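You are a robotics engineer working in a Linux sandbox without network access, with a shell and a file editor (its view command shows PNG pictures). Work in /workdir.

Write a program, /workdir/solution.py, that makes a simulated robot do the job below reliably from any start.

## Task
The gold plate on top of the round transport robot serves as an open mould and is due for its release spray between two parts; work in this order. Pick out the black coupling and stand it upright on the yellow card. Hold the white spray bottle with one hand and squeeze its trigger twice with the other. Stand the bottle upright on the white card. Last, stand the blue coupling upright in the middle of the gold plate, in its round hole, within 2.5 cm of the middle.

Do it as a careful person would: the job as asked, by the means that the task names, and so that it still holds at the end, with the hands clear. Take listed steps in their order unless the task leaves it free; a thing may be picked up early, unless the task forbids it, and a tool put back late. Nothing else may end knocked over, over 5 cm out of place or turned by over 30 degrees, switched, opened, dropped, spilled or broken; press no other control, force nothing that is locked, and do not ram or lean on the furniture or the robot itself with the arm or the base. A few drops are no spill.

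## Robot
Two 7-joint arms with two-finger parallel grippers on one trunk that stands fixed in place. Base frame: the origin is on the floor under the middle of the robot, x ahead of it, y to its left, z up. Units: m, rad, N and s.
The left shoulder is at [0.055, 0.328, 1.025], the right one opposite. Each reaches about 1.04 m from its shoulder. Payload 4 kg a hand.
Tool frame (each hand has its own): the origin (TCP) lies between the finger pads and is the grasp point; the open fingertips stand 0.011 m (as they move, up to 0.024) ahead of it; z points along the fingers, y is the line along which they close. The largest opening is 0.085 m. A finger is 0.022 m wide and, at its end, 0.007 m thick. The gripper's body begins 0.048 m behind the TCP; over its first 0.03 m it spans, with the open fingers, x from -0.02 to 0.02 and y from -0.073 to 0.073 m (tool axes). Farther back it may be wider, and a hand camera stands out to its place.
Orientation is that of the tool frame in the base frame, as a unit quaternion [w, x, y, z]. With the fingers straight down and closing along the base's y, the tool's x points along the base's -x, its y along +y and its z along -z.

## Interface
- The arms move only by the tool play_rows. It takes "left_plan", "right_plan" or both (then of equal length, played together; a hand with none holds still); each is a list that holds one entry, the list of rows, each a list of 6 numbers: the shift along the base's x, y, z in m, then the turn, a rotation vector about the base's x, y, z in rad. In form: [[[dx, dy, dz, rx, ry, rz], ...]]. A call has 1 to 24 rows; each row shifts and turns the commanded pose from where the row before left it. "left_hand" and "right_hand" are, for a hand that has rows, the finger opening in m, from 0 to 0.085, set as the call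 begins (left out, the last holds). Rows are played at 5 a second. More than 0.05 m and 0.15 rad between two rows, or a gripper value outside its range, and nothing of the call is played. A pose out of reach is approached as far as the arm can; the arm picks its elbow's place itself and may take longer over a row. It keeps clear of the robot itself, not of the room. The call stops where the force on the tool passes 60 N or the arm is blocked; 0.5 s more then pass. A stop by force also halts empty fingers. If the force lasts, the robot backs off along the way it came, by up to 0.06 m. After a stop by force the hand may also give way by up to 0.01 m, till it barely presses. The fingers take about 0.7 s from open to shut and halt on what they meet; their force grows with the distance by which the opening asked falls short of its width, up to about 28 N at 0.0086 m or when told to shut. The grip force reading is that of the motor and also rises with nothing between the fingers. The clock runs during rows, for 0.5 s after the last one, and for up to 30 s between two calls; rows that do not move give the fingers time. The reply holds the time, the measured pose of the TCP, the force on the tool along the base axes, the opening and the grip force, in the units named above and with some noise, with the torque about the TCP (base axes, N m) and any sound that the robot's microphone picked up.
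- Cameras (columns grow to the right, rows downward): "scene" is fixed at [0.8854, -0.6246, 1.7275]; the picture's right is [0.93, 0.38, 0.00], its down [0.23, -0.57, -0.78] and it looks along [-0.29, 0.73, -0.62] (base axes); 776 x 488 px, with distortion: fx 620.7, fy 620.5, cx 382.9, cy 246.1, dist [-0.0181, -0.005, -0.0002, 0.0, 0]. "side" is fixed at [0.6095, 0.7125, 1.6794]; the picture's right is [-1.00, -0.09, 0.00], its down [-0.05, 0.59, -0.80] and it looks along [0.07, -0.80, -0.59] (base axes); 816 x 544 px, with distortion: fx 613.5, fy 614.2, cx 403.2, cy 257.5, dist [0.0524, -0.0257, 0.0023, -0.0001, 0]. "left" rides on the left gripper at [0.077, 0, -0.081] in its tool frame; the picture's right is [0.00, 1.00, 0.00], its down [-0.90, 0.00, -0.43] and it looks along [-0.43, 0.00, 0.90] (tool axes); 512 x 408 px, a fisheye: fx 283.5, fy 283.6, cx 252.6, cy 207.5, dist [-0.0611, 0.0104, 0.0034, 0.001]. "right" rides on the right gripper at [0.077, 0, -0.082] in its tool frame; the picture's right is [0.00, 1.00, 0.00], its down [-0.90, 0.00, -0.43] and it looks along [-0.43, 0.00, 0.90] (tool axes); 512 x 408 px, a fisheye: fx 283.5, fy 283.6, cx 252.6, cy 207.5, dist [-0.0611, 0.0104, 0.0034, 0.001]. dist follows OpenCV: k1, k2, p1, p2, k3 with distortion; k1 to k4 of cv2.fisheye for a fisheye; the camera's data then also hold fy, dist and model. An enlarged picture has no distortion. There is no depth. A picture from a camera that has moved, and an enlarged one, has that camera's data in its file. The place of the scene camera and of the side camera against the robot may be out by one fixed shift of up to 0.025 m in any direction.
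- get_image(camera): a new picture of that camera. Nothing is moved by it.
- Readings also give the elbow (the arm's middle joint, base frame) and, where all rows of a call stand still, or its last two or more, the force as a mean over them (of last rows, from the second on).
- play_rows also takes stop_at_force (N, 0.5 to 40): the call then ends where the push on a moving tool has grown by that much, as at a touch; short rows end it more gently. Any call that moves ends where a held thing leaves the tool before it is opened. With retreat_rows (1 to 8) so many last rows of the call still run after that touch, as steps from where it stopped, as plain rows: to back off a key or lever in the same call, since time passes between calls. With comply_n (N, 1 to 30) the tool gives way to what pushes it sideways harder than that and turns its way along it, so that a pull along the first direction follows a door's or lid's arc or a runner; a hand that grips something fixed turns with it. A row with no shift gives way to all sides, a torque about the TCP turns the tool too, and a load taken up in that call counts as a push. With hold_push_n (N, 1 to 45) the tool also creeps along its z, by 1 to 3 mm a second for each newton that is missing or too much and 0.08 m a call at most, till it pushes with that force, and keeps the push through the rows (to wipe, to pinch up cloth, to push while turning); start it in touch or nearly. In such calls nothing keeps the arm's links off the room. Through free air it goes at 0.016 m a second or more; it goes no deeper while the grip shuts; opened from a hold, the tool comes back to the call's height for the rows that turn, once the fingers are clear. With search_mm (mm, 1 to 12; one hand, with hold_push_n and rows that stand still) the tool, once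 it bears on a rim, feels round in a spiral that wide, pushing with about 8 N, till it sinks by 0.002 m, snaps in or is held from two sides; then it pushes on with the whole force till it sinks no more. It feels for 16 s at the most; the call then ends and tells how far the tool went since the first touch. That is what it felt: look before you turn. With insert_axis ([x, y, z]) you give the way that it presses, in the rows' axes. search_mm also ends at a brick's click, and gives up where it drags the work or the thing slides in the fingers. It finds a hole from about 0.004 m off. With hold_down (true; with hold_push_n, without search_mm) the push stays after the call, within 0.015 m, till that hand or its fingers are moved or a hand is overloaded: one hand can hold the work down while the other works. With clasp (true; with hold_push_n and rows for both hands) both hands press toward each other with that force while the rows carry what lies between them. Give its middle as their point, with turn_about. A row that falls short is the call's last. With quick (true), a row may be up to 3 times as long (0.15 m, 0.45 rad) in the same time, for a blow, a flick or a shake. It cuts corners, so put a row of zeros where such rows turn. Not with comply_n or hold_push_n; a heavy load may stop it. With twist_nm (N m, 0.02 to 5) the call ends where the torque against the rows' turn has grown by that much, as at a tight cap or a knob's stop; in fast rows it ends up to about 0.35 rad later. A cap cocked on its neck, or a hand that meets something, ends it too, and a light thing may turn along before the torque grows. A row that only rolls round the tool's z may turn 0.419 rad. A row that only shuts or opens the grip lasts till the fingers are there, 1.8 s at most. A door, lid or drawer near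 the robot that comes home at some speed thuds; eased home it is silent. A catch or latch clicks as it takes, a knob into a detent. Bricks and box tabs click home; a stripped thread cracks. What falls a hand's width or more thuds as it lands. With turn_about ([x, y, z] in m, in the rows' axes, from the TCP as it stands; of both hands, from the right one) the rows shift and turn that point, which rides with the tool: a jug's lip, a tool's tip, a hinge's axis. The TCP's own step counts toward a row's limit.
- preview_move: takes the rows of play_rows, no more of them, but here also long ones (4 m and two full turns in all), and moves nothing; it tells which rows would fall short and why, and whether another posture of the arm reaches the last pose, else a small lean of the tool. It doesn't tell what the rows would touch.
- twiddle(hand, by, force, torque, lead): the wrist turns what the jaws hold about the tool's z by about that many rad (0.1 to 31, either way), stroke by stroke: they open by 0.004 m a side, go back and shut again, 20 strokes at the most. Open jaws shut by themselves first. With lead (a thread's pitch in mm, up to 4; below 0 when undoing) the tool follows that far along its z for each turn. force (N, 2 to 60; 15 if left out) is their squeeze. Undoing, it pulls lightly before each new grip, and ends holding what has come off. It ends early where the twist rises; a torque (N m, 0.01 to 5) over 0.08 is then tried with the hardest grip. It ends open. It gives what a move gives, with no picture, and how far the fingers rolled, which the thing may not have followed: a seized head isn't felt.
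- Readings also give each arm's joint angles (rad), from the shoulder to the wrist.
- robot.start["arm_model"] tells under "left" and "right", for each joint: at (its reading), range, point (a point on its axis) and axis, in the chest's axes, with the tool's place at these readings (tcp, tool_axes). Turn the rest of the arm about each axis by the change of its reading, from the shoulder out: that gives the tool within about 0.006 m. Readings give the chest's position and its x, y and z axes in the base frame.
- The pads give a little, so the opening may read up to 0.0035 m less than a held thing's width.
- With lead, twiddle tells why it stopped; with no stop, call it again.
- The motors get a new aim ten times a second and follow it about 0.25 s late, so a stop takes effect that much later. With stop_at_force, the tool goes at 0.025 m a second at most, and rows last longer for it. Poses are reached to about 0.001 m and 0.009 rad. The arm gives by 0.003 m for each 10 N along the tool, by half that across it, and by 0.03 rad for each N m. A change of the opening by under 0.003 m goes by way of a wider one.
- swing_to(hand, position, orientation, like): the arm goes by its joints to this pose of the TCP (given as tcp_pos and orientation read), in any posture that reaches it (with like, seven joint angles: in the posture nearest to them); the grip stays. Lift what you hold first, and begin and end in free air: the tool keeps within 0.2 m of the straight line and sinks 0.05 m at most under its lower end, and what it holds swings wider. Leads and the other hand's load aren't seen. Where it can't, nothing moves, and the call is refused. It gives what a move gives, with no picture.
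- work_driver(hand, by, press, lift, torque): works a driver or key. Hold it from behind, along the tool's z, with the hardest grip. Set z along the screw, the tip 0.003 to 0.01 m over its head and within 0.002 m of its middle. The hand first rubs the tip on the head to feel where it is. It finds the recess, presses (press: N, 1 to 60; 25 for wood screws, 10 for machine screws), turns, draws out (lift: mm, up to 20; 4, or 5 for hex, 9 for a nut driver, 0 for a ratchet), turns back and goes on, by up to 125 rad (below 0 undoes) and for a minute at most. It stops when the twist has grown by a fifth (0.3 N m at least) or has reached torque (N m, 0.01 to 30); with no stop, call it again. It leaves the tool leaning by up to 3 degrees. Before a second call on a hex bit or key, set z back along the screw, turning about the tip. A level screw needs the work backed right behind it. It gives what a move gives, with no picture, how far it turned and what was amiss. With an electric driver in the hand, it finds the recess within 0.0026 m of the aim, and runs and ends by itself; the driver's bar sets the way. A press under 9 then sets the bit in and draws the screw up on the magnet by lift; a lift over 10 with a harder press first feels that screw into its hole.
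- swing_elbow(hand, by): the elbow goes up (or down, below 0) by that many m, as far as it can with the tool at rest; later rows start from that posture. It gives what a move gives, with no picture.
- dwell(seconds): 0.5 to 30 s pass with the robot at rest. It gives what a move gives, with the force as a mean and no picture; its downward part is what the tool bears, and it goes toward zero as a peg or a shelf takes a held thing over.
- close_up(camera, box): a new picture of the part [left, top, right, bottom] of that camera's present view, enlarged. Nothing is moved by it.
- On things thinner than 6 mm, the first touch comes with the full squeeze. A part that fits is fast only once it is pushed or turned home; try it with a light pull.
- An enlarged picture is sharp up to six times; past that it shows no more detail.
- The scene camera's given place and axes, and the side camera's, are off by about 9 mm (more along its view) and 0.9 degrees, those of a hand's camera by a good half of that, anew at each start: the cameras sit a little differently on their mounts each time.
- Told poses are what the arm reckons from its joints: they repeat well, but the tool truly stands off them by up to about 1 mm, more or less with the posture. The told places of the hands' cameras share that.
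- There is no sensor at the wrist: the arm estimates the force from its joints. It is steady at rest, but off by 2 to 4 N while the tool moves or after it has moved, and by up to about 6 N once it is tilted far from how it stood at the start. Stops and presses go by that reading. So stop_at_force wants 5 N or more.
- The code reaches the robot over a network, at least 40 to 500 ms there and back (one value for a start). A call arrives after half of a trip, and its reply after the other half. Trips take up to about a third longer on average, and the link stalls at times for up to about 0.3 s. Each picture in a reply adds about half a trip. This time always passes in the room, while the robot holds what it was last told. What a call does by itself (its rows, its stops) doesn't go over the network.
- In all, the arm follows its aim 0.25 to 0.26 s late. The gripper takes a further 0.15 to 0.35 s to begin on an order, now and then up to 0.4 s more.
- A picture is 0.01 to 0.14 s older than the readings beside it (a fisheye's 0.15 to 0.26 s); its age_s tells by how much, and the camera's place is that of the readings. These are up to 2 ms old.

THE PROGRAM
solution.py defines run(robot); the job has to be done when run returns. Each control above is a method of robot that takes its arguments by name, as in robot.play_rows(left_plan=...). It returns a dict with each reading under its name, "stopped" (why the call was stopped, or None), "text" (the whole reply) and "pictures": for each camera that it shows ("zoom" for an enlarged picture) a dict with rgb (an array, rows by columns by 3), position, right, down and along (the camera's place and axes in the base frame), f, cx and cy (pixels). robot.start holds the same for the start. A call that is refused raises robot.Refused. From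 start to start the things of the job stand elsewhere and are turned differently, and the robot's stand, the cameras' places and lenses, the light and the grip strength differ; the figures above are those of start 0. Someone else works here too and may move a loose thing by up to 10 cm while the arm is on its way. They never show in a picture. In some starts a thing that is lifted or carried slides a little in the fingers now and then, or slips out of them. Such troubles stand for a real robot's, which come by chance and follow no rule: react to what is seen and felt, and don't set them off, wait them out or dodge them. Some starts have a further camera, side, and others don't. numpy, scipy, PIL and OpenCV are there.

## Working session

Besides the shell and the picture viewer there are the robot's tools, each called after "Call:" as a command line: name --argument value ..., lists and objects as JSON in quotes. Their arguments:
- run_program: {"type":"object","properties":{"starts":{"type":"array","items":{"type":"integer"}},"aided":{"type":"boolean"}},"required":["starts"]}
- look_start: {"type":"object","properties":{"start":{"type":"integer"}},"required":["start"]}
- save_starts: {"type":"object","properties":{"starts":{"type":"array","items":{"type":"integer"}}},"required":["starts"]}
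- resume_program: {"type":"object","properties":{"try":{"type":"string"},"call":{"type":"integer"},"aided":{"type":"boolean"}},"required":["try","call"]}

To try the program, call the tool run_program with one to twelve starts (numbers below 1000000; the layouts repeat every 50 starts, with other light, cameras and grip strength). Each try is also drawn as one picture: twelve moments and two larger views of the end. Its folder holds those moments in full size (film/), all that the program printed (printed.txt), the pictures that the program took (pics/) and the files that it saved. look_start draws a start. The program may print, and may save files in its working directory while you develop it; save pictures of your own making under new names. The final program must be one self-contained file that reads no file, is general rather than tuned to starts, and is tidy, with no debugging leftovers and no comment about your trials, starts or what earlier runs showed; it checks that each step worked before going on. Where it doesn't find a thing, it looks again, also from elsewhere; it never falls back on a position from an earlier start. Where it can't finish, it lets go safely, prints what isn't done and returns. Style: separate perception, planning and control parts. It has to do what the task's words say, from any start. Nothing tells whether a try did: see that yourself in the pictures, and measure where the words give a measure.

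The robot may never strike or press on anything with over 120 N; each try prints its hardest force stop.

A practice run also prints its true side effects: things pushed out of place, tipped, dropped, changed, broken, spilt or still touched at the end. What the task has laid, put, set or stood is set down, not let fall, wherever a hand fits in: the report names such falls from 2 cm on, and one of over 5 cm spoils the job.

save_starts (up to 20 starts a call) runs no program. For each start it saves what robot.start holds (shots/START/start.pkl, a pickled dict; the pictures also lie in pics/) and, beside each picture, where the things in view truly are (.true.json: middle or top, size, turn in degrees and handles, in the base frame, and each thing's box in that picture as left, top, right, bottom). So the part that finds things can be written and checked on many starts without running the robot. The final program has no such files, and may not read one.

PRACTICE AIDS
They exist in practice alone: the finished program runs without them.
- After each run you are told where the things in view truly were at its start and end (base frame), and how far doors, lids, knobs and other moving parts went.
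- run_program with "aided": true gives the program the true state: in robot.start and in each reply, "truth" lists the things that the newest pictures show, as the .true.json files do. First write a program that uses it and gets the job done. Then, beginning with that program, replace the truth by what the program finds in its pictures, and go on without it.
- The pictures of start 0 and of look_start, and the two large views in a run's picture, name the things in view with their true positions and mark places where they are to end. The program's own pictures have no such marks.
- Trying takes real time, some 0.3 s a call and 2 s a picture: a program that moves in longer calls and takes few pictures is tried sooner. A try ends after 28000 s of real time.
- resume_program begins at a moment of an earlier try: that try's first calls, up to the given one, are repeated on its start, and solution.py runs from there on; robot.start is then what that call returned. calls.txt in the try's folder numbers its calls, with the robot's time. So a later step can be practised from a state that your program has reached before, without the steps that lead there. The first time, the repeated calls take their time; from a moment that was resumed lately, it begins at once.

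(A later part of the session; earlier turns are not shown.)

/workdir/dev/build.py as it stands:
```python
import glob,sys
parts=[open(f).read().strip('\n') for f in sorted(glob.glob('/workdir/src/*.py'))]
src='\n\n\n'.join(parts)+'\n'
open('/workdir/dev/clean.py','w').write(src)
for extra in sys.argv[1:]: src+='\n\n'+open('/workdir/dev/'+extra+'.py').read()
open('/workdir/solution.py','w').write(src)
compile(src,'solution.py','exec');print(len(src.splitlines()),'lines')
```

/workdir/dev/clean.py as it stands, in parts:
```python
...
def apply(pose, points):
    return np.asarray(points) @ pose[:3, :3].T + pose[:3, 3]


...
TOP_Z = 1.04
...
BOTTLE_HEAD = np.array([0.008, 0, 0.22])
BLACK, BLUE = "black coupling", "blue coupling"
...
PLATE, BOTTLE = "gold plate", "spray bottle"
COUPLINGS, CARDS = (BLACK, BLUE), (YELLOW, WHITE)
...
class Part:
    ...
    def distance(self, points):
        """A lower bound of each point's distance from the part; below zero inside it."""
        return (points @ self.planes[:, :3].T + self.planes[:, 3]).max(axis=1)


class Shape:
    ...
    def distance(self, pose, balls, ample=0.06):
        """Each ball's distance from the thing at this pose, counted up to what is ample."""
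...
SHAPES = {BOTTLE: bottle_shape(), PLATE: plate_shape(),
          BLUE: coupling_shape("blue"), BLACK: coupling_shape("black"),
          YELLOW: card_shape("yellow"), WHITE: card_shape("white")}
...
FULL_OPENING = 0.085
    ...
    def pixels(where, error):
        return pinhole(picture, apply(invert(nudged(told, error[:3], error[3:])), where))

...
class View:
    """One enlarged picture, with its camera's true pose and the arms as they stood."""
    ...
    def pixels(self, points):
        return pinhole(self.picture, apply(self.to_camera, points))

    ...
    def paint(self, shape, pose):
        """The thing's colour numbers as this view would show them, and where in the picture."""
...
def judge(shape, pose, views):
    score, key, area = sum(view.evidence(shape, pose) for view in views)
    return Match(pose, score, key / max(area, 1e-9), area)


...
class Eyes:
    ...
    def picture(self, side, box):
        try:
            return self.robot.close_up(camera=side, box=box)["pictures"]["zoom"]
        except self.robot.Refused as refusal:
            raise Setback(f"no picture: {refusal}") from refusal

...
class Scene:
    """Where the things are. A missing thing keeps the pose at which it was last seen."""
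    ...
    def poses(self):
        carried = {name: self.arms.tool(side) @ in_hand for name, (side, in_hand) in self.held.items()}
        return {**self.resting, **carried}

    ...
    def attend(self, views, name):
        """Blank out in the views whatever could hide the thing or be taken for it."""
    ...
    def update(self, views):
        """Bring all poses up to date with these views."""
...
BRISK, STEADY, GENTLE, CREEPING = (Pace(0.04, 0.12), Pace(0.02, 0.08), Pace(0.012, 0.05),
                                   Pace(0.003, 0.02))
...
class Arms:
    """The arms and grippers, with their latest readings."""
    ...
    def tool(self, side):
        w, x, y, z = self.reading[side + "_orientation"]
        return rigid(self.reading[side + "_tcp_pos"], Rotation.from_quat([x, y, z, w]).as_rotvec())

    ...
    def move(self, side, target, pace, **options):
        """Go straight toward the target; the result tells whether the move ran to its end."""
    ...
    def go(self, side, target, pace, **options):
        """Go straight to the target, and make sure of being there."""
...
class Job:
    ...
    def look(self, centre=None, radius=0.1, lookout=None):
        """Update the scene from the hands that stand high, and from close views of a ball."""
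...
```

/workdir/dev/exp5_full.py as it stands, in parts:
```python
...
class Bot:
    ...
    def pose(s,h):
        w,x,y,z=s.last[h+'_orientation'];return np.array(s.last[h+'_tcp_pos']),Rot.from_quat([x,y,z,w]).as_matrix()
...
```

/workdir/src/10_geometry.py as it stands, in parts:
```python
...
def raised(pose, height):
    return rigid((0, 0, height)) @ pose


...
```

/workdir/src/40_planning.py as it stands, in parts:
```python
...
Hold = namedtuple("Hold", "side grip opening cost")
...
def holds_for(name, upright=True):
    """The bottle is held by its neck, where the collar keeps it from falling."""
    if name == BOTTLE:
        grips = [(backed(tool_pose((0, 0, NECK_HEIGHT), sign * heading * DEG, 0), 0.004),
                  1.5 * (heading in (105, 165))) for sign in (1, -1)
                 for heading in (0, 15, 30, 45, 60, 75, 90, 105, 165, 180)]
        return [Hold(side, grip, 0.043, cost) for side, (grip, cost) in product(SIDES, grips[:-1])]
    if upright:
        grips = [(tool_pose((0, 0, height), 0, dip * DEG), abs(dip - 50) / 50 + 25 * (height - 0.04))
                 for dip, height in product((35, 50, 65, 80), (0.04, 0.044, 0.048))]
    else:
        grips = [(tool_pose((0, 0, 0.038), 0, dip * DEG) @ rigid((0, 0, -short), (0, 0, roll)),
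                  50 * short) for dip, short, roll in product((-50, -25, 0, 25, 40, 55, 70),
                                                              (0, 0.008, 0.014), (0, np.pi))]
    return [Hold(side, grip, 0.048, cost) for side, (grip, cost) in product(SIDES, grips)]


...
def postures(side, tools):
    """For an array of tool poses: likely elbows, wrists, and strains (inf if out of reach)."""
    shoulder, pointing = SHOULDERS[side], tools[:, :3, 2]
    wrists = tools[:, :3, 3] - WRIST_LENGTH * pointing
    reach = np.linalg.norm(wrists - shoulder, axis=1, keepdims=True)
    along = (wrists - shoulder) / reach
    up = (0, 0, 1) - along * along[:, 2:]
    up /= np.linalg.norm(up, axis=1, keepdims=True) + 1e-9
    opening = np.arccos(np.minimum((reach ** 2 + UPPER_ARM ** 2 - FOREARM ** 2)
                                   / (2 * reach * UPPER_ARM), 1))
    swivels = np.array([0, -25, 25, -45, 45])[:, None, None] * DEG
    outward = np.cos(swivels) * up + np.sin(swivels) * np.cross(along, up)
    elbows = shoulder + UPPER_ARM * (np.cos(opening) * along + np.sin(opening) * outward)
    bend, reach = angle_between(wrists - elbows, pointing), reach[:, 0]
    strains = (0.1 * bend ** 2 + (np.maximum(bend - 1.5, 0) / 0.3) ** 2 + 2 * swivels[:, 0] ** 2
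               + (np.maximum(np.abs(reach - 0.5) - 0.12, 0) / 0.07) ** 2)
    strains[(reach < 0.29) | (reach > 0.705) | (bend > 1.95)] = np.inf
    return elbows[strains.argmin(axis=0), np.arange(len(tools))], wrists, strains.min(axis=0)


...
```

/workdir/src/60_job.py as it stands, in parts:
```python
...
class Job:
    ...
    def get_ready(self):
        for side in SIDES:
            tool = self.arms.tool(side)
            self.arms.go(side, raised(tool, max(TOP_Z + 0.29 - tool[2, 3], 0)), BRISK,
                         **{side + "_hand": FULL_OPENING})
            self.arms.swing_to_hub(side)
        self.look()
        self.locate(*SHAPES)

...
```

```bash
cd /workdir && python3 - <<'EOF'
p='/workdir/src/40_planning.py';s=open(p).read()
s=s.replace("(0.04, 0.044, 0.048))]","(0.04, 0.046, 0.051))]").replace("25 * (height - 0.04))","100 * (height - 0.04))")
s=s.replace("return [Hold(side, grip, 0.048, cost) for side","return [Hold(side, grip, 0.043, cost) for side")
s=s.replace("(reach > 0.705)","(reach > 0.72)")
open(p,'w').write(s)
p='/workdir/src/60_job.py';s=open(p).read()
s=s.replace('''            self.arms.go(side, raised(tool, max(TOP_Z + 0.29 - tool[2, 3], 0)), BRISK,
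                         **{side + "_hand": FULL_OPENING})
''','''            self.arms.move(side, raised(tool, max(TOP_Z + 0.19 - tool[2, 3], 0)), BRISK,
                           **{side + "_hand": FULL_OPENING})
''')
open(p,'w').write(s)
EOF
python3 dev/build.py spy && export OMP_NUM_THREADS=1 && python3 dev/mock.py 0 9 14 1 24
```

```text
1682 lines
0 27s rows422 bla:r50/35(4.3) >r52/35(0.1) spr:l-22/-0(1.2) >l-15/-0(1.2) spr:r-15/-0(0.6) aimr100/-0(1.8) d0.39 miss0 >r74/-0(0.7) blu:l-28/50(1.2) >l-0/50(8.1) 
9 5s rows344 bla:r50/50(3.6) >r50/50(0.2) spr:r52/-0(1.0) aimr90/-0(2.6) d0.31 miss10 >r70/-0(0.9) blu:l-26/50(1.2) >l-70/50(2.5) 
14 9s rows429 bla:l-70/50(3.6) >l-70/50(0.2) spr:r32/-0(0.4) >r15/-0(0.1) spr:l0/-0(0.1) aiml-100/0(3.7) d0.39 miss11 >l-98/0(0.7) blu:l-26/50(1.3) >l-70/50(2.5) 
1 4s rows342 bla:r5/35(3.9) >r26/35(0.1) spr:r33/-0(0.5) aimr90/0(1.3) d0.39 miss0 >r4/0(1.4) blu:l-21/50(1.3) >l-5/50(4.6) 
24 5s rows437 bla:r5/35(3.9) >r32/35(0.1) spr:l-47/-0(1.6) >l-30/0(0.8) spr:r-15/-0(0.2) aimr90/-0(1.5) d0.39 miss0 >r-18/-0(0.3) blu:l-27/35(1.5) >l5/35(2.6) 
```

Call:
run_program --starts '[0]' --aided true

```text
start 0: the program ran to its end; ended at 709 s after 460 calls; force stops 0; side effects: coupling is still touched; picture: runs/014_start0/film.png
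truly, at the start (base frame, m): black coupling middle [0.764, 0.097, 1.075], turned 0.0 degrees; index card middle [0.48, 0.15, 1.041], turned -48.0 degrees; spray bottle middle [0.955, -0.002, 1.175], turned 68.0 degrees; spray bottle trigger middle [0.941, -0.036, 1.265], turned to -0.0 degrees (shut 0.0, open 20.0); index card middle [0.57, -0.173, 1.041], turned 174.0 degrees; blue coupling middle [0.567, 0.028, 1.067], turned -88.0 degrees; large tool plate middle [0.755, 0.1, 1.07], turned -20.0 degrees; load booking button middle [0.437, 0.326, 0.835], slid to -0.0 (shut 0.0, open 0.004); transport robot power switch middle [0.488, 0.377, 0.835], turned to 90.0 degrees (shut 0.0, open 90.0)
truly, at the end (base frame, m): black coupling middle [0.543, 0.169, 1.099], turned -60.0 degrees; index card middle [0.479, 0.151, 1.041], turned -48.0 degrees; spray bottle middle [0.955, -0.002, 1.175], turned 68.0 degrees; spray bottle trigger middle [0.941, -0.036, 1.265], turned to -0.0 degrees (shut 0.0, open 20.0); index card middle [0.57, -0.173, 1.041], turned 174.0 degrees; blue coupling middle [0.567, 0.028, 1.067], turned -88.0 degrees; large tool plate middle [0.755, 0.1, 1.07], turned -20.0 degrees; load booking button middle [0.437, 0.326, 0.835], slid to -0.0 (shut 0.0, open 0.004); transport robot power switch middle [0.488, 0.377, 0.835], turned to 90.0 degrees (shut 0.0, open 90.0)
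truly, parts that move: spray bottle trigger turns from 0 (shut) to 20 (open) degrees: -0 at the start, -0 to -0 on the way, -0 at the end; load booking button slides from 0 (shut) to 4 (open) mm: -0 at the start, -0 to -0 on the way, -0 at the end; transport robot power switch turns from 0 (shut) to 90 (open) degrees: 90 at the start, 90 to 90 on the way, 90 at the end; transport robot stop button slides from 0 (shut) to 8 (open) mm: 0 at the start, 0 to 0 on the way, 0 at the end
Setback: the black coupling does not stand as it should on the yellow card.
Setback: the black coupling does not stand as it should on the yellow card.
Setback: the black coupling does not stand as it should on the yellow card.
Setback: the black coupling does not stand as it should on the yellow card.
Setback: the black coupling does not stand as it should on the yellow card.
Setback: no room to set the black coupling down.
Setback: no clear way for the right arm.
Setback: no clear way for the right arm.
Setback: no clear way for the right arm.
Setback: no clear way for the right arm.
Setback: no clear way for the right arm.
Setback: no clear way for the right arm.
Setback: no clear way for the right arm.
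Setback: no clear way for the right arm.
Setback: no clear way for the right arm.
Setback: no clear way for the right arm.
Setback: no clear way for the right arm.
Setback: no clear way for the right arm.
Setback: no clear way for the right arm.
Setback: no clear way for the right arm.
undone ['stand the black coupling on the yellow card', 'squeeze the trigger twice', 'stand the spray bottle on the white card', 'stand the blue coupling on the gold plate'] regrasps 0 clicks 0 pics 166 cpu171
```

```bash
cd /workdir && head -90 runs/014_start0/log.txt | cut -c1-200; ls runs/014_start0/pics | head -20
```

```text
[  12.6] hub left [0.35 0.34 1.43] gap0.0851 f0.1 F[1.9, 1.9, 0.6] q[-0.1 -0.3  0.5  1.2 -0.8  1.7  1. ] stop:None
[  25.2] hub right [ 0.35 -0.34  1.43] gap0.0851 f0.1 F[1.1, -2.7, 0.0] q[-0.1 -0.3  0.5  1.2 -0.8  1.7  0.9] stop:None
[  26.4] calibrate left True
[  26.4] calibrate right True
[  26.4] look#0 pics[3, 4] 4.0s missing[]
      spray bottle     [ 9.58e-01 -1.00e-03  1.04e+00] a0.58 seen37 e+1,-2,+0 ax2 lean0/0 trig-0.0
      gold plate       [0.766 0.094 1.04 ] a0.72 seen133 e+2,-3,+0
      blue coupling    [0.569 0.027 1.04 ] a0.61 seen11 e+2,-1,+1 lean0/0
      black coupling   [0.763 0.097 1.048] a0.56 seen11 e-1,+0,+1 lean0/0
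      yellow card      [0.481 0.149 1.04 ] a0.84 seen95 e+1,-1,-0
      white card       [ 0.572 -0.175  1.04 ] a0.77 seen83 e+2,-2,-0
[  26.4] pick black coupling right [0.763 0.097 1.099] h50 dip35 x0.8 grip[ 0.  0. 51.] c4.1 | park - 0.3s
[  36.0] grip right 0.043 [ 0.35 -0.34  1.43] gap0.0431 f0.0 F[1.8, -1.8, -0.7] q[-0.1 -0.3  0.5  1.2 -0.8  1.7  0.9] stop:None
[  36.0] route right [[0.72, 0.05, 1.14]] 0.0s
[  40.9]   at right [0.721 0.046 1.146] gap0.0431 f0.1 F[1.3, -2.3, -0.8] q[ 0.3  0.6 -0.1  1.2 -0.6  0.6  0.9] stop:None
[  42.1] look#1 pics[5, 6, 7] 2.0s missing[]
      spray bottle     [ 9.58e-01 -1.00e-03  1.04e+00] a0.39 seen16 e+1,-2,+0 ax2 lean0/0 trig-0.0
      gold plate       [0.764 0.095 1.04 ] a0.75 seen247 e+0,-1,-0
      blue coupling    [0.566 0.027 1.04 ] a0.71 seen5 e-1,-1,+1 lean0/0
      black coupling   [0.765 0.096 1.048] a0.49 seen31 e+1,-1,+1 lean0/0
      yellow card      [0.481 0.149 1.04 ] a0.88 seen51 e+1,-1,-0
      white card       [ 0.57  -0.177  1.04 ] a0.77 seen38 e+0,-4,-1
[  42.1] examine black coupling [0.765 0.096 1.048] axis[0. 0. 1.] 1.1s
[  42.1] pick black coupling right [0.765 0.096 1.099] h50 dip35 x0.8 grip[ 0.  0. 51.] c4.9 | park - 0.3s
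[  42.1] route right [[0.72, 0.05, 1.14]] 0.0s
[  47.7]   at right [0.722 0.046 1.145] gap0.0431 f0.0 F[2.7, -2.4, -1.1] q[ 0.3  0.6 -0.2  1.2 -0.6  0.6  0.9] stop:None
[  51.6]   at right [0.766 0.096 1.099] gap0.0431 f0.0 F[0.9, -2.7, 0.2] q[ 0.4  0.7 -0.1  1.  -0.6  0.6  0.8] stop:None
[  54.3] grip right 0.0 [0.766 0.097 1.099] gap0.0293 f27.7 F[1.6, -1.9, -0.5] q[ 0.4  0.7 -0.1  1.  -0.6  0.6  0.8] stop:None
[  55.8]   at right [0.765 0.097 1.143] gap0.0293 f28.0 F[2.5, -1.5, -2.4] q[ 0.4  0.7 -0.1  0.9 -0.5  0.7  0.7] stop:None
[  55.8] route right [[0.62, 0.12, 1.2], [0.48, 0.15, 1.12]] 0.1s
[  58.6]   at right [0.624 0.123 1.2  ] gap0.0293 f27.9 F[2.8, -2.4, -2.0] q[ 0.6  0.4 -0.   1.3 -0.5  0.6  0.6] stop:None
[  61.3]   at right [0.482 0.15  1.118] gap0.0293 f28.1 F[0.6, -1.8, -1.7] q[ 0.8  0.2 -0.   1.8 -0.4  0.2  0.5] stop:None
[  62.5] look#3 pics[8, 9, 10] 2.1s missing[]
      spray bottle     [ 9.58e-01 -1.00e-03  1.04e+00] a0.38 seen16 e+1,-2,+0 ax2 lean0/0 trig-0.0
      gold plate       [0.764 0.095 1.04 ] a0.74 seen190 e+0,-1,-0
      blue coupling    [0.566 0.027 1.04 ] a0.84 seen11 e-1,-1,+1 lean0/0
      yellow card      [0.481 0.149 1.04 ] a0.83 seen101 e+1,-1,-0
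      white card       [ 0.57  -0.177  1.04 ] a0.74 seen20 e+0,-4,-1
      black coupling H [0.482 0.15  1.067] a0.79 seen21 e+0,-1,-0 lean0/0
[  62.5] route right [[0.48, 0.15, 1.12]] 0.1s
[  66.9]   at right [0.481 0.15  1.117] gap0.0293 f28.1 F[0.5, -2.5, -1.9] q[ 0.8  0.2 -0.   1.8 -0.4  0.2  0.4] stop:None
[  69.9] lower 0.5 [0.482 0.15  1.093] gap0.0293 f28.0 F[2.2, -2.3, 0.3] q[ 0.8  0.3 -0.1  1.8 -0.4  0.1  0.5] stop:stopped in row 11 (right hand): the force on the tool changed by as much as was aske
[  71.2] grip right 0.043 [0.482 0.15  1.093] gap0.0431 f0.1 F[1.7, -2.9, 0.3] q[ 0.8  0.3 -0.1  1.8 -0.4  0.1  0.5] stop:None
[  73.3]   at right [0.441 0.099 1.14 ] gap0.0431 f0.1 F[1.5, -1.5, 0.3] q[ 0.8  0.1 -0.   1.9 -0.3  0.2  0.4] stop:None
[  73.3] route right [[0.35, -0.34, 1.43]] 0.1s
[  77.0]   at right [ 0.349 -0.34   1.43 ] gap0.0431 f0.0 F[1.9, -1.5, -0.7] q[ 0.7 -0.5  0.6  1.2 -0.2  1.5  0.5] stop:None
[  80.0] hub right [ 0.35 -0.34  1.43] gap0.0431 f0.1 F[2.4, -0.9, -1.1] q[-0.1 -0.3  0.5  1.2 -0.8  1.7  0.9] stop:None
[  81.2] look#4 pics[11, 12, 13, 14] 1.3s missing['black coupling']
      spray bottle     [ 9.58e-01 -1.00e-03  1.04e+00] a0.55 seen38 e+1,-2,+0 ax2 lean0/0 trig-0.0
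      gold plate       [0.764 0.095 1.04 ] a0.72 seen141 e+0,-1,-0
      blue coupling    [0.566 0.027 1.04 ] a0.59 seen11 e-1,-1,+1 lean0/0
      yellow card      [0.481 0.149 1.04 ] a0.54 seen188 e+1,-1,+1
      white card       [ 0.571 -0.174  1.04 ] a0.51 seen83 e+1,-1,-0
      black coupling   [0.481 0.149 1.042] a-0.01 seen33 e-0,-1,-1 lean0/0
[  81.2] !! SETBACK in place the black coupling does not stand as it should on the yellow card
[  81.2] hub left [0.35 0.34 1.43] gap0.0851 f0.1 F[0.9, 0.9, 2.3] q[-0.1 -0.3  0.5  1.2 -0.8  1.7  1. ] stop:None
[  81.2] hub right [ 0.35 -0.34  1.43] gap0.0431 f0.0 F[2.4, -1.2, -0.5] q[-0.1 -0.3  0.5  1.2 -0.8  1.7  0.9] stop:None
[  85.0] look#5 pics[15, 16] 0.6s missing['black coupling']
      spray bottle     [ 9.58e-01 -1.00e-03  1.04e+00] a0.54 seen38 e+1,-2,+0 ax2 lean0/0 trig-0.0
      gold plate       [0.764 0.095 1.04 ] a0.72 seen140 e+0,-1,-0
      blue coupling    [0.566 0.027 1.04 ] a0.59 seen11 e-1,-1,+1 lean0/0
      yellow card      [0.481 0.149 1.04 ] a0.54 seen96 e+1,-1,+1
      white card       [ 0.571 -0.174  1.04 ] a0.45 seen83 e+1,-1,-0
      black coupling   [0.481 0.149 1.042] a-0.15 seen17 e-0,-1,-1 lean0/0
[  85.0] route left [[0.45, 0.08, 1.38]] 0.0s
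[  89.2]   at left [0.451 0.079 1.379] gap0.0851 f0.1 F[2.1, 0.6, 0.6] q[-0.9 -0.3 -1.1  1.2 -0.1  1.2 -0.2] stop:None
[  90.4] look#6 pics[17, 18] 0.5s missing[]
      spray bottle     [ 9.58e-01 -1.00e-03  1.04e+00] a0.65 seen47 e+1,-2,+0 ax2 lean0/0 trig-0.0
      gold plate       [0.764 0.095 1.04 ] a0.75 seen148 e+0,-1,-0
      blue coupling    [0.569 0.027 1.04 ] a0.67 seen13 e+2,-1,+1 lean0/0
      yellow card      [0.481 0.149 1.04 ] a0.82 seen99 e+1,-1,+1
      white card       [ 0.571 -0.174  1.04 ] a0.76 seen111 e+1,-1,-0
      black coupling   [0.485 0.151 1.04 ] a0.12 seen18 e+4,+1,-2 lean0/0
[  90.4] route left [[0.35, 0.34, 1.43]] 0.0s
[  94.2]   at left [0.35  0.339 1.431] gap0.0851 f0.1 F[1.8, -0.2, 1.3] q[-0.1 -0.3  0.5  1.2 -0.7  1.7  0.9] stop:None
[  94.2] hub left [0.35  0.339 1.431] gap0.0851 f0.1 F[1.8, -0.2, 1.3] q[-0.1 -0.3  0.5  1.2 -0.7  1.7  0.9] stop:None
[  95.4] look#7 pics[19, 20, 21, 22] 1.2s missing[]
      spray bottle     [ 9.58e-01 -1.00e-03  1.04e+00] a0.55 seen38 e+1,-2,+0 ax2 lean0/0 trig-0.0
      gold plate       [0.764 0.095 1.04 ] a0.72 seen141 e+0,-1,-0
      blue coupling    [0.569 0.027 1.04 ] a0.61 seen11 e+2,-1,+1 lean0/0
      yellow card      [0.481 0.149 1.04 ] a0.79 seen151 e+1,-1,+1
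      white card       [ 0.571 -0.174  1.04 ] a0.76 seen84 e+1,-1,-0
      black coupling   [0.482 0.149 1.04 ] a0.01 seen33 e+1,-1,-2 lean0/0
[  95.4] examine black coupling [0.492 0.169 1.045] axis[-0.19 -0.42  0.89] 0.8s
[  95.4] pick black coupling right [0.484 0.153 1.078] h52 dip29 x0.9 grip[ 0.  0. 38.] c0.4 | park right [0.55  0.173 1.078] h40 dip55 x0.6 grip[ 0.  0. 38.] c3.9 0.3s
[ 100.0] grip right 0.043 [ 0.35 -0.34  1.43] gap0.0431 f0.0 F[1.6, -2.6, -0.7] q[-0.1 -0.3  0.5  1.2 -0.8  1.7  0.9] stop:None
[ 100.0] route right [[0.44, 0.1, 1.12]] 0.1s
[ 105.3]   at right [0.442 0.097 1.117] gap0.0431 f0.0 F[1.6, -1.9, -0.6] q[ 0.5  0.1 -0.3  2.1 -2.4  0.1  2.3] stop:None
[ 106.5] look#9 pics[23, 24, 25] 2.7s missing[]
      spray bottle     [ 9.58e-01 -1.00e-03  1.04e+00] a0.36 seen16 e+1,-2,+0 ax2 lean0/0 trig-0.0
000_left.json
000_left.png
000_right.json
000_right.png
000_scene.json
000_scene.png
000_side.json
000_side.png
008_zoom.json
008_zoom.png
009_zoom.json
009_zoom.png
010_zoom.json
010_zoom.png
011_zoom.json
011_zoom.png
018_zoom.json
018_zoom.png
019_zoom.json
019_zoom.png
```

```bash
cd /workdir && cat > dev/looks.py <<'EOF'
import pickle,glob,sys,types
exec(open('/workdir/dev/clean.py').read())
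np.set_printoptions(precision=3,suppress=True,linewidth=200)
def load(run):
    d=glob.glob(f'/workdir/runs/{run}*')[0];return pickle.load(open(d+'/looks.pkl','rb')),sorted(glob.glob(d+'/pics/*_zoom.png'))
def rebuild(look,files):
    arms=Arms(types.SimpleNamespace(start=look['reading']));s=Scene(arms);s.top=look['top'];s.greys=dict(look['greys']);s.resting=dict(look['resting']);s.held=dict(look['held']);s.missing=set(look['missing'])
    views=[View(side,dict(p,rgb=cv2.imread(files[p['n']-1])[:,:,::-1].copy()),pose,a) for side,p,pose,a in look['views']]
    return s,views
def overlay(s,views,name,pose=None,crop=None):
    s.attend(views,name);out=[];sh=SHAPES[name];pose=s.poses()[name] if pose is None else pose
    for v in views:
        im=v.picture['rgb'][:,:,::-1].copy();m=cv2.applyColorMap(((v.maps[sh.key]+1)*127).astype(np.uint8),cv2.COLORMAP_JET)
        c,w=v.paint(sh,pose);full=np.zeros(im.shape[:2],np.uint8);full[w]=c==sh.key
        cs=cv2.findContours(full,cv2.RETR_LIST,cv2.CHAIN_APPROX_NONE)[0];cv2.drawContours(m,cs,-1,(255,255,255),1)
        both=[im,m]
        if crop:
            ctr=apply(pose,BOTTLE_HEAD if name==BOTTLE else sh.centre);px=v.pixels(ctr);r=crop*v.picture['f']/v.distance(ctr)
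            M=np.array([[150/r,0,150-px[0]*150/r],[0,150/r,150-px[1]*150/r]]);both=[cv2.warpAffine(b,M,(300,300),flags=cv2.INTER_CUBIC) for b in both]
        out.append(np.vstack(both))
    return np.hstack(out)
if __name__=='__main__':
    L,F=load(sys.argv[1]);name=[n for n in SHAPES if n.startswith(sys.argv[2])][0];rows=[]
    for k in sys.argv[3:]:
        s,views=rebuild(L[int(k)],F);s.update(views);rows.append(overlay(s,views,name,crop=.06 if name in COUPLINGS else .12))
        print(k,s.poses()[name][:3,3],judge(SHAPES[name],s.poses()[name],views)[1:],s.greys)
    w=max(r.shape[1] for r in rows);cv2.imwrite('/workdir/dev/a.png',np.vstack([np.pad(r,((0,0),(0,w-r.shape[1]),(0,0))) for r in rows]))
EOF
python3 dev/looks.py 014_start0 black 4 9
```

```text
4 [0.481 0.149 1.042] (np.float64(-2.2089358094691267e-05), np.float64(-0.00668159934693631), np.float64(0.0033059954773515783)) {'left': array([164., 160., 167.]), 'right': array([201., 199., 207.])}
9 [0.492 0.17  1.045] (np.float64(0.001018448694940184), np.float64(0.39637275082835577), np.float64(0.002569421631028985)) {'left': array([165., 160., 167.]), 'right': array([179., 177., 186.])}
```

View /workdir/dev/a.png

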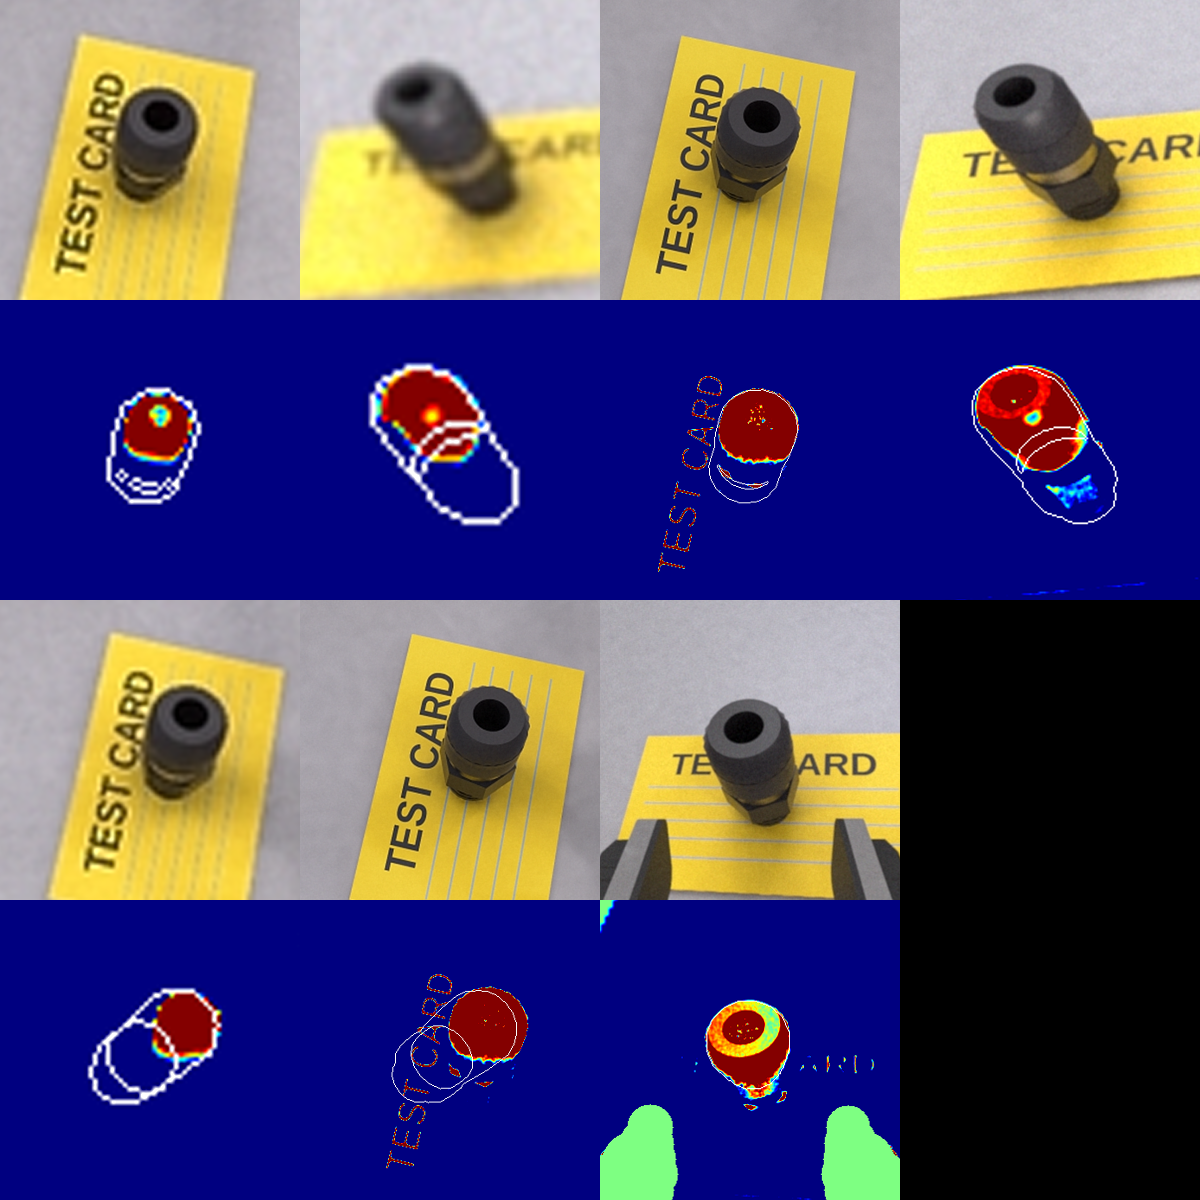

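```bash
cd /workdir && grep -n "SETBACK" runs/014_start0/log.txt | head -9; awk '/no room/{f=NR} {a[NR]=$0} END{for(i=f-26;i<f+4;i++)print a[i]}' runs/014_start0/log.txt | cut -c1-190; python3 - <<'EOF'
import sys;sys.path.insert(0,'dev')
from looks import *
L,F=load('014_start0')
for k in (1,4):
  s,views=rebuild(L[k],F);s.update(views)
  for v in views[-2:]:
    P=s.poses()[BLACK];rgb=cv2.GaussianBlur(v.picture['rgb'].astype(float),(0,0),1.5)/s.greys[v.side]
    e=v.pose[:3,3]-P[:3,3];e[2]=0;e/=np.linalg.norm(e);side=np.cross(e,(0,0,1))
    out=[]
    for p in [P[:3,3]+e*r+(0,0,z) for r,z in((.01,.056),(.015,.043),(.014,.03),(.014,.013),(.01,.004))]+[P[:3,3]+side*.021,P[:3,3]-side*.021,P[:3,3]-e*.02+side*.02+(0,0,.01)]:
      x,y=v.pixels(p).astype(int);c=rgb[y,x];out.append(f'{c.max():.2f}/{(c[0]-c[2])/(c.max()+.02):.2f}')
    print(k,v.side,out)
EOF
```

```text
55:[  81.2] !! SETBACK in place the black coupling does not stand as it should on the yellow card
257:[ 322.8] !! SETBACK in place the black coupling does not stand as it should on the yellow card
365:[ 411.3] !! SETBACK in place the black coupling does not stand as it should on the yellow card
472:[ 519.9] !! SETBACK in place the black coupling does not stand as it should on the yellow card
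611:[ 638.5] !! SETBACK in place the black coupling does not stand as it should on the yellow card
648:[ 670.6] !! SETBACK in set_down no room to set the black coupling down
657:[ 674.0] !! SETBACK in route no clear way for the right arm
666:[ 679.3] !! SETBACK in route no clear way for the right arm
675:[ 684.1] !! SETBACK in route no clear way for the right arm
[ 646.0] grip right 0.043 [ 0.35  -0.34   1.429] gap0.0431 f0.1 F[1.4, -1.5, -0.1] q[-0.2 -0.3  0.5  1.2 -0.8  1.7  1. ] stop:None
[ 646.0] route right [[0.43, 0.1, 1.11]] 0.0s
[ 650.4]   at right [0.432 0.103 1.114] gap0.0431 f0.1 F[2.4, -2.4, 1.7] q[ 0.4  0.2 -0.7  2.1 -0.9 -0.3  0.7] stop:None
[ 651.6] look#71 pics[148, 149, 150] 2.4s missing[]
      spray bottle     [ 9.58e-01 -1.00e-03  1.04e+00] a0.40 seen16 e+1,-2,+0 ax2 lean0/0 trig-0.0
      gold plate       [0.764 0.095 1.04 ] a0.75 seen92 e+0,-1,-0
      blue coupling    [0.568 0.026 1.04 ] a0.67 seen5 e+1,-2,+1 lean0/0
      yellow card      [0.48 0.15 1.04] a0.67 seen165 e+0,-0,-1
      white card       [ 0.57  -0.177  1.04 ] a0.80 seen38 e+0,-4,-1
      black coupling   [0.493 0.17  1.046] a0.33 seen26 e+6,+8,-0 lean30/0
[ 651.6] examine black coupling [0.495 0.168 1.044] axis[-0.29 -0.35  0.89] 0.8s
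[ 651.6] pick black coupling right [0.484 0.154 1.078] h38 dip29 x0.9 grip[ 0.  0. 38.] c0.1 | park right [0.55  0.173 1.078] h40 dip55 x0.6 grip[ 0.  0. 38.] c3.2 1.4s
[ 651.6] route right [[0.43, 0.11, 1.12]] 0.0s
[ 658.7]   at right [0.429 0.111 1.117] gap0.0431 f0.1 F[2.6, -1.3, 0.8] q[ 0.6  0.2 -0.5  2.  -1.5 -0.4  1.1] stop:None
[ 662.6]   at right [0.484 0.155 1.076] gap0.0429 f0.1 F[1.1, -2.2, 1.1] q[ 0.6  0.4 -0.5  1.9 -1.2 -0.5  0.9] stop:None
[ 664.6] grip right 0.0 [0.484 0.155 1.078] gap0.0288 f28.3 F[1.6, -1.8, 2.3] q[ 0.6  0.4 -0.5  1.9 -1.2 -0.5  0.9] stop:None
[ 666.7]   at right [0.484 0.154 1.101] gap0.0288 f27.9 F[2.9, -1.8, -1.5] q[ 0.6  0.3 -0.5  1.9 -1.4 -0.4  1.1] stop:None
[ 666.7] route right [[0.55, 0.17, 1.1]] 0.0s
[ 669.4]   at right [0.55  0.174 1.103] gap0.0288 f27.8 F[1.9, -1.9, -1.3] q[ 0.4  0.7 -1.   1.1 -2.2 -1.1  2.6] stop:None
[ 670.6] look#73 pics[151, 152, 153] 1.2s missing[]
      spray bottle     [ 9.58e-01 -1.00e-03  1.04e+00] a0.40 seen16 e+1,-2,+0 ax2 lean0/0 trig-0.0
      gold plate       [0.764 0.095 1.04 ] a0.74 seen252 e+0,-1,-0
      blue coupling    [0.568 0.026 1.04 ] a0.00 seen0 e+1,-2,+1 lean0/0
      yellow card      [0.48 0.15 1.04] a0.70 seen116 e+1,-1,-1
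      white card       [ 0.57  -0.177  1.04 ] a0.00 seen0 e+0,-4,-1
      black coupling H [0.554 0.178 1.025] a0.49 seen27 e+1,-0,-51 lean31/28
[ 670.6] !! SETBACK in set_down no room to set the black coupling down
[ 670.6] hub left [0.35  0.339 1.429] gap0.0431 f0.1 F[2.7, 0.9, 1.3] q[ 0.2 -0.4  0.6  1.2 -0.6  1.6  0.8] stop:None
[ 674.0] look#74 pics[154] 0.6s missing[]
      spray bottle     [ 9.58e-01 -1.00e-03  1.04e+00] a0.36 seen16 e+1,-2,+0 ax2 lean0/0 trig-0.0
1 left ['0.43/0.02', '0.21/0.03', '0.17/0.11', '0.12/0.21', '0.09/0.34', '0.89/0.15', '0.68/0.34', '0.43/0.60']
1 right ['0.58/-0.03', '0.23/0.05', '0.22/0.11', '0.12/0.27', '0.15/0.22', '1.16/0.36', '1.28/0.33', '0.30/0.49']
4 left ['0.41/0.01', '0.28/0.35', '0.49/0.63', '0.29/0.60', '0.28/0.61', '0.73/0.56', '1.16/0.75', '1.27/0.69']
4 right ['0.46/-0.00', '0.31/0.04', '0.59/0.36', '0.30/0.33', '0.27/0.34', '1.26/0.73', '1.21/0.66', '1.04/0.63']
```

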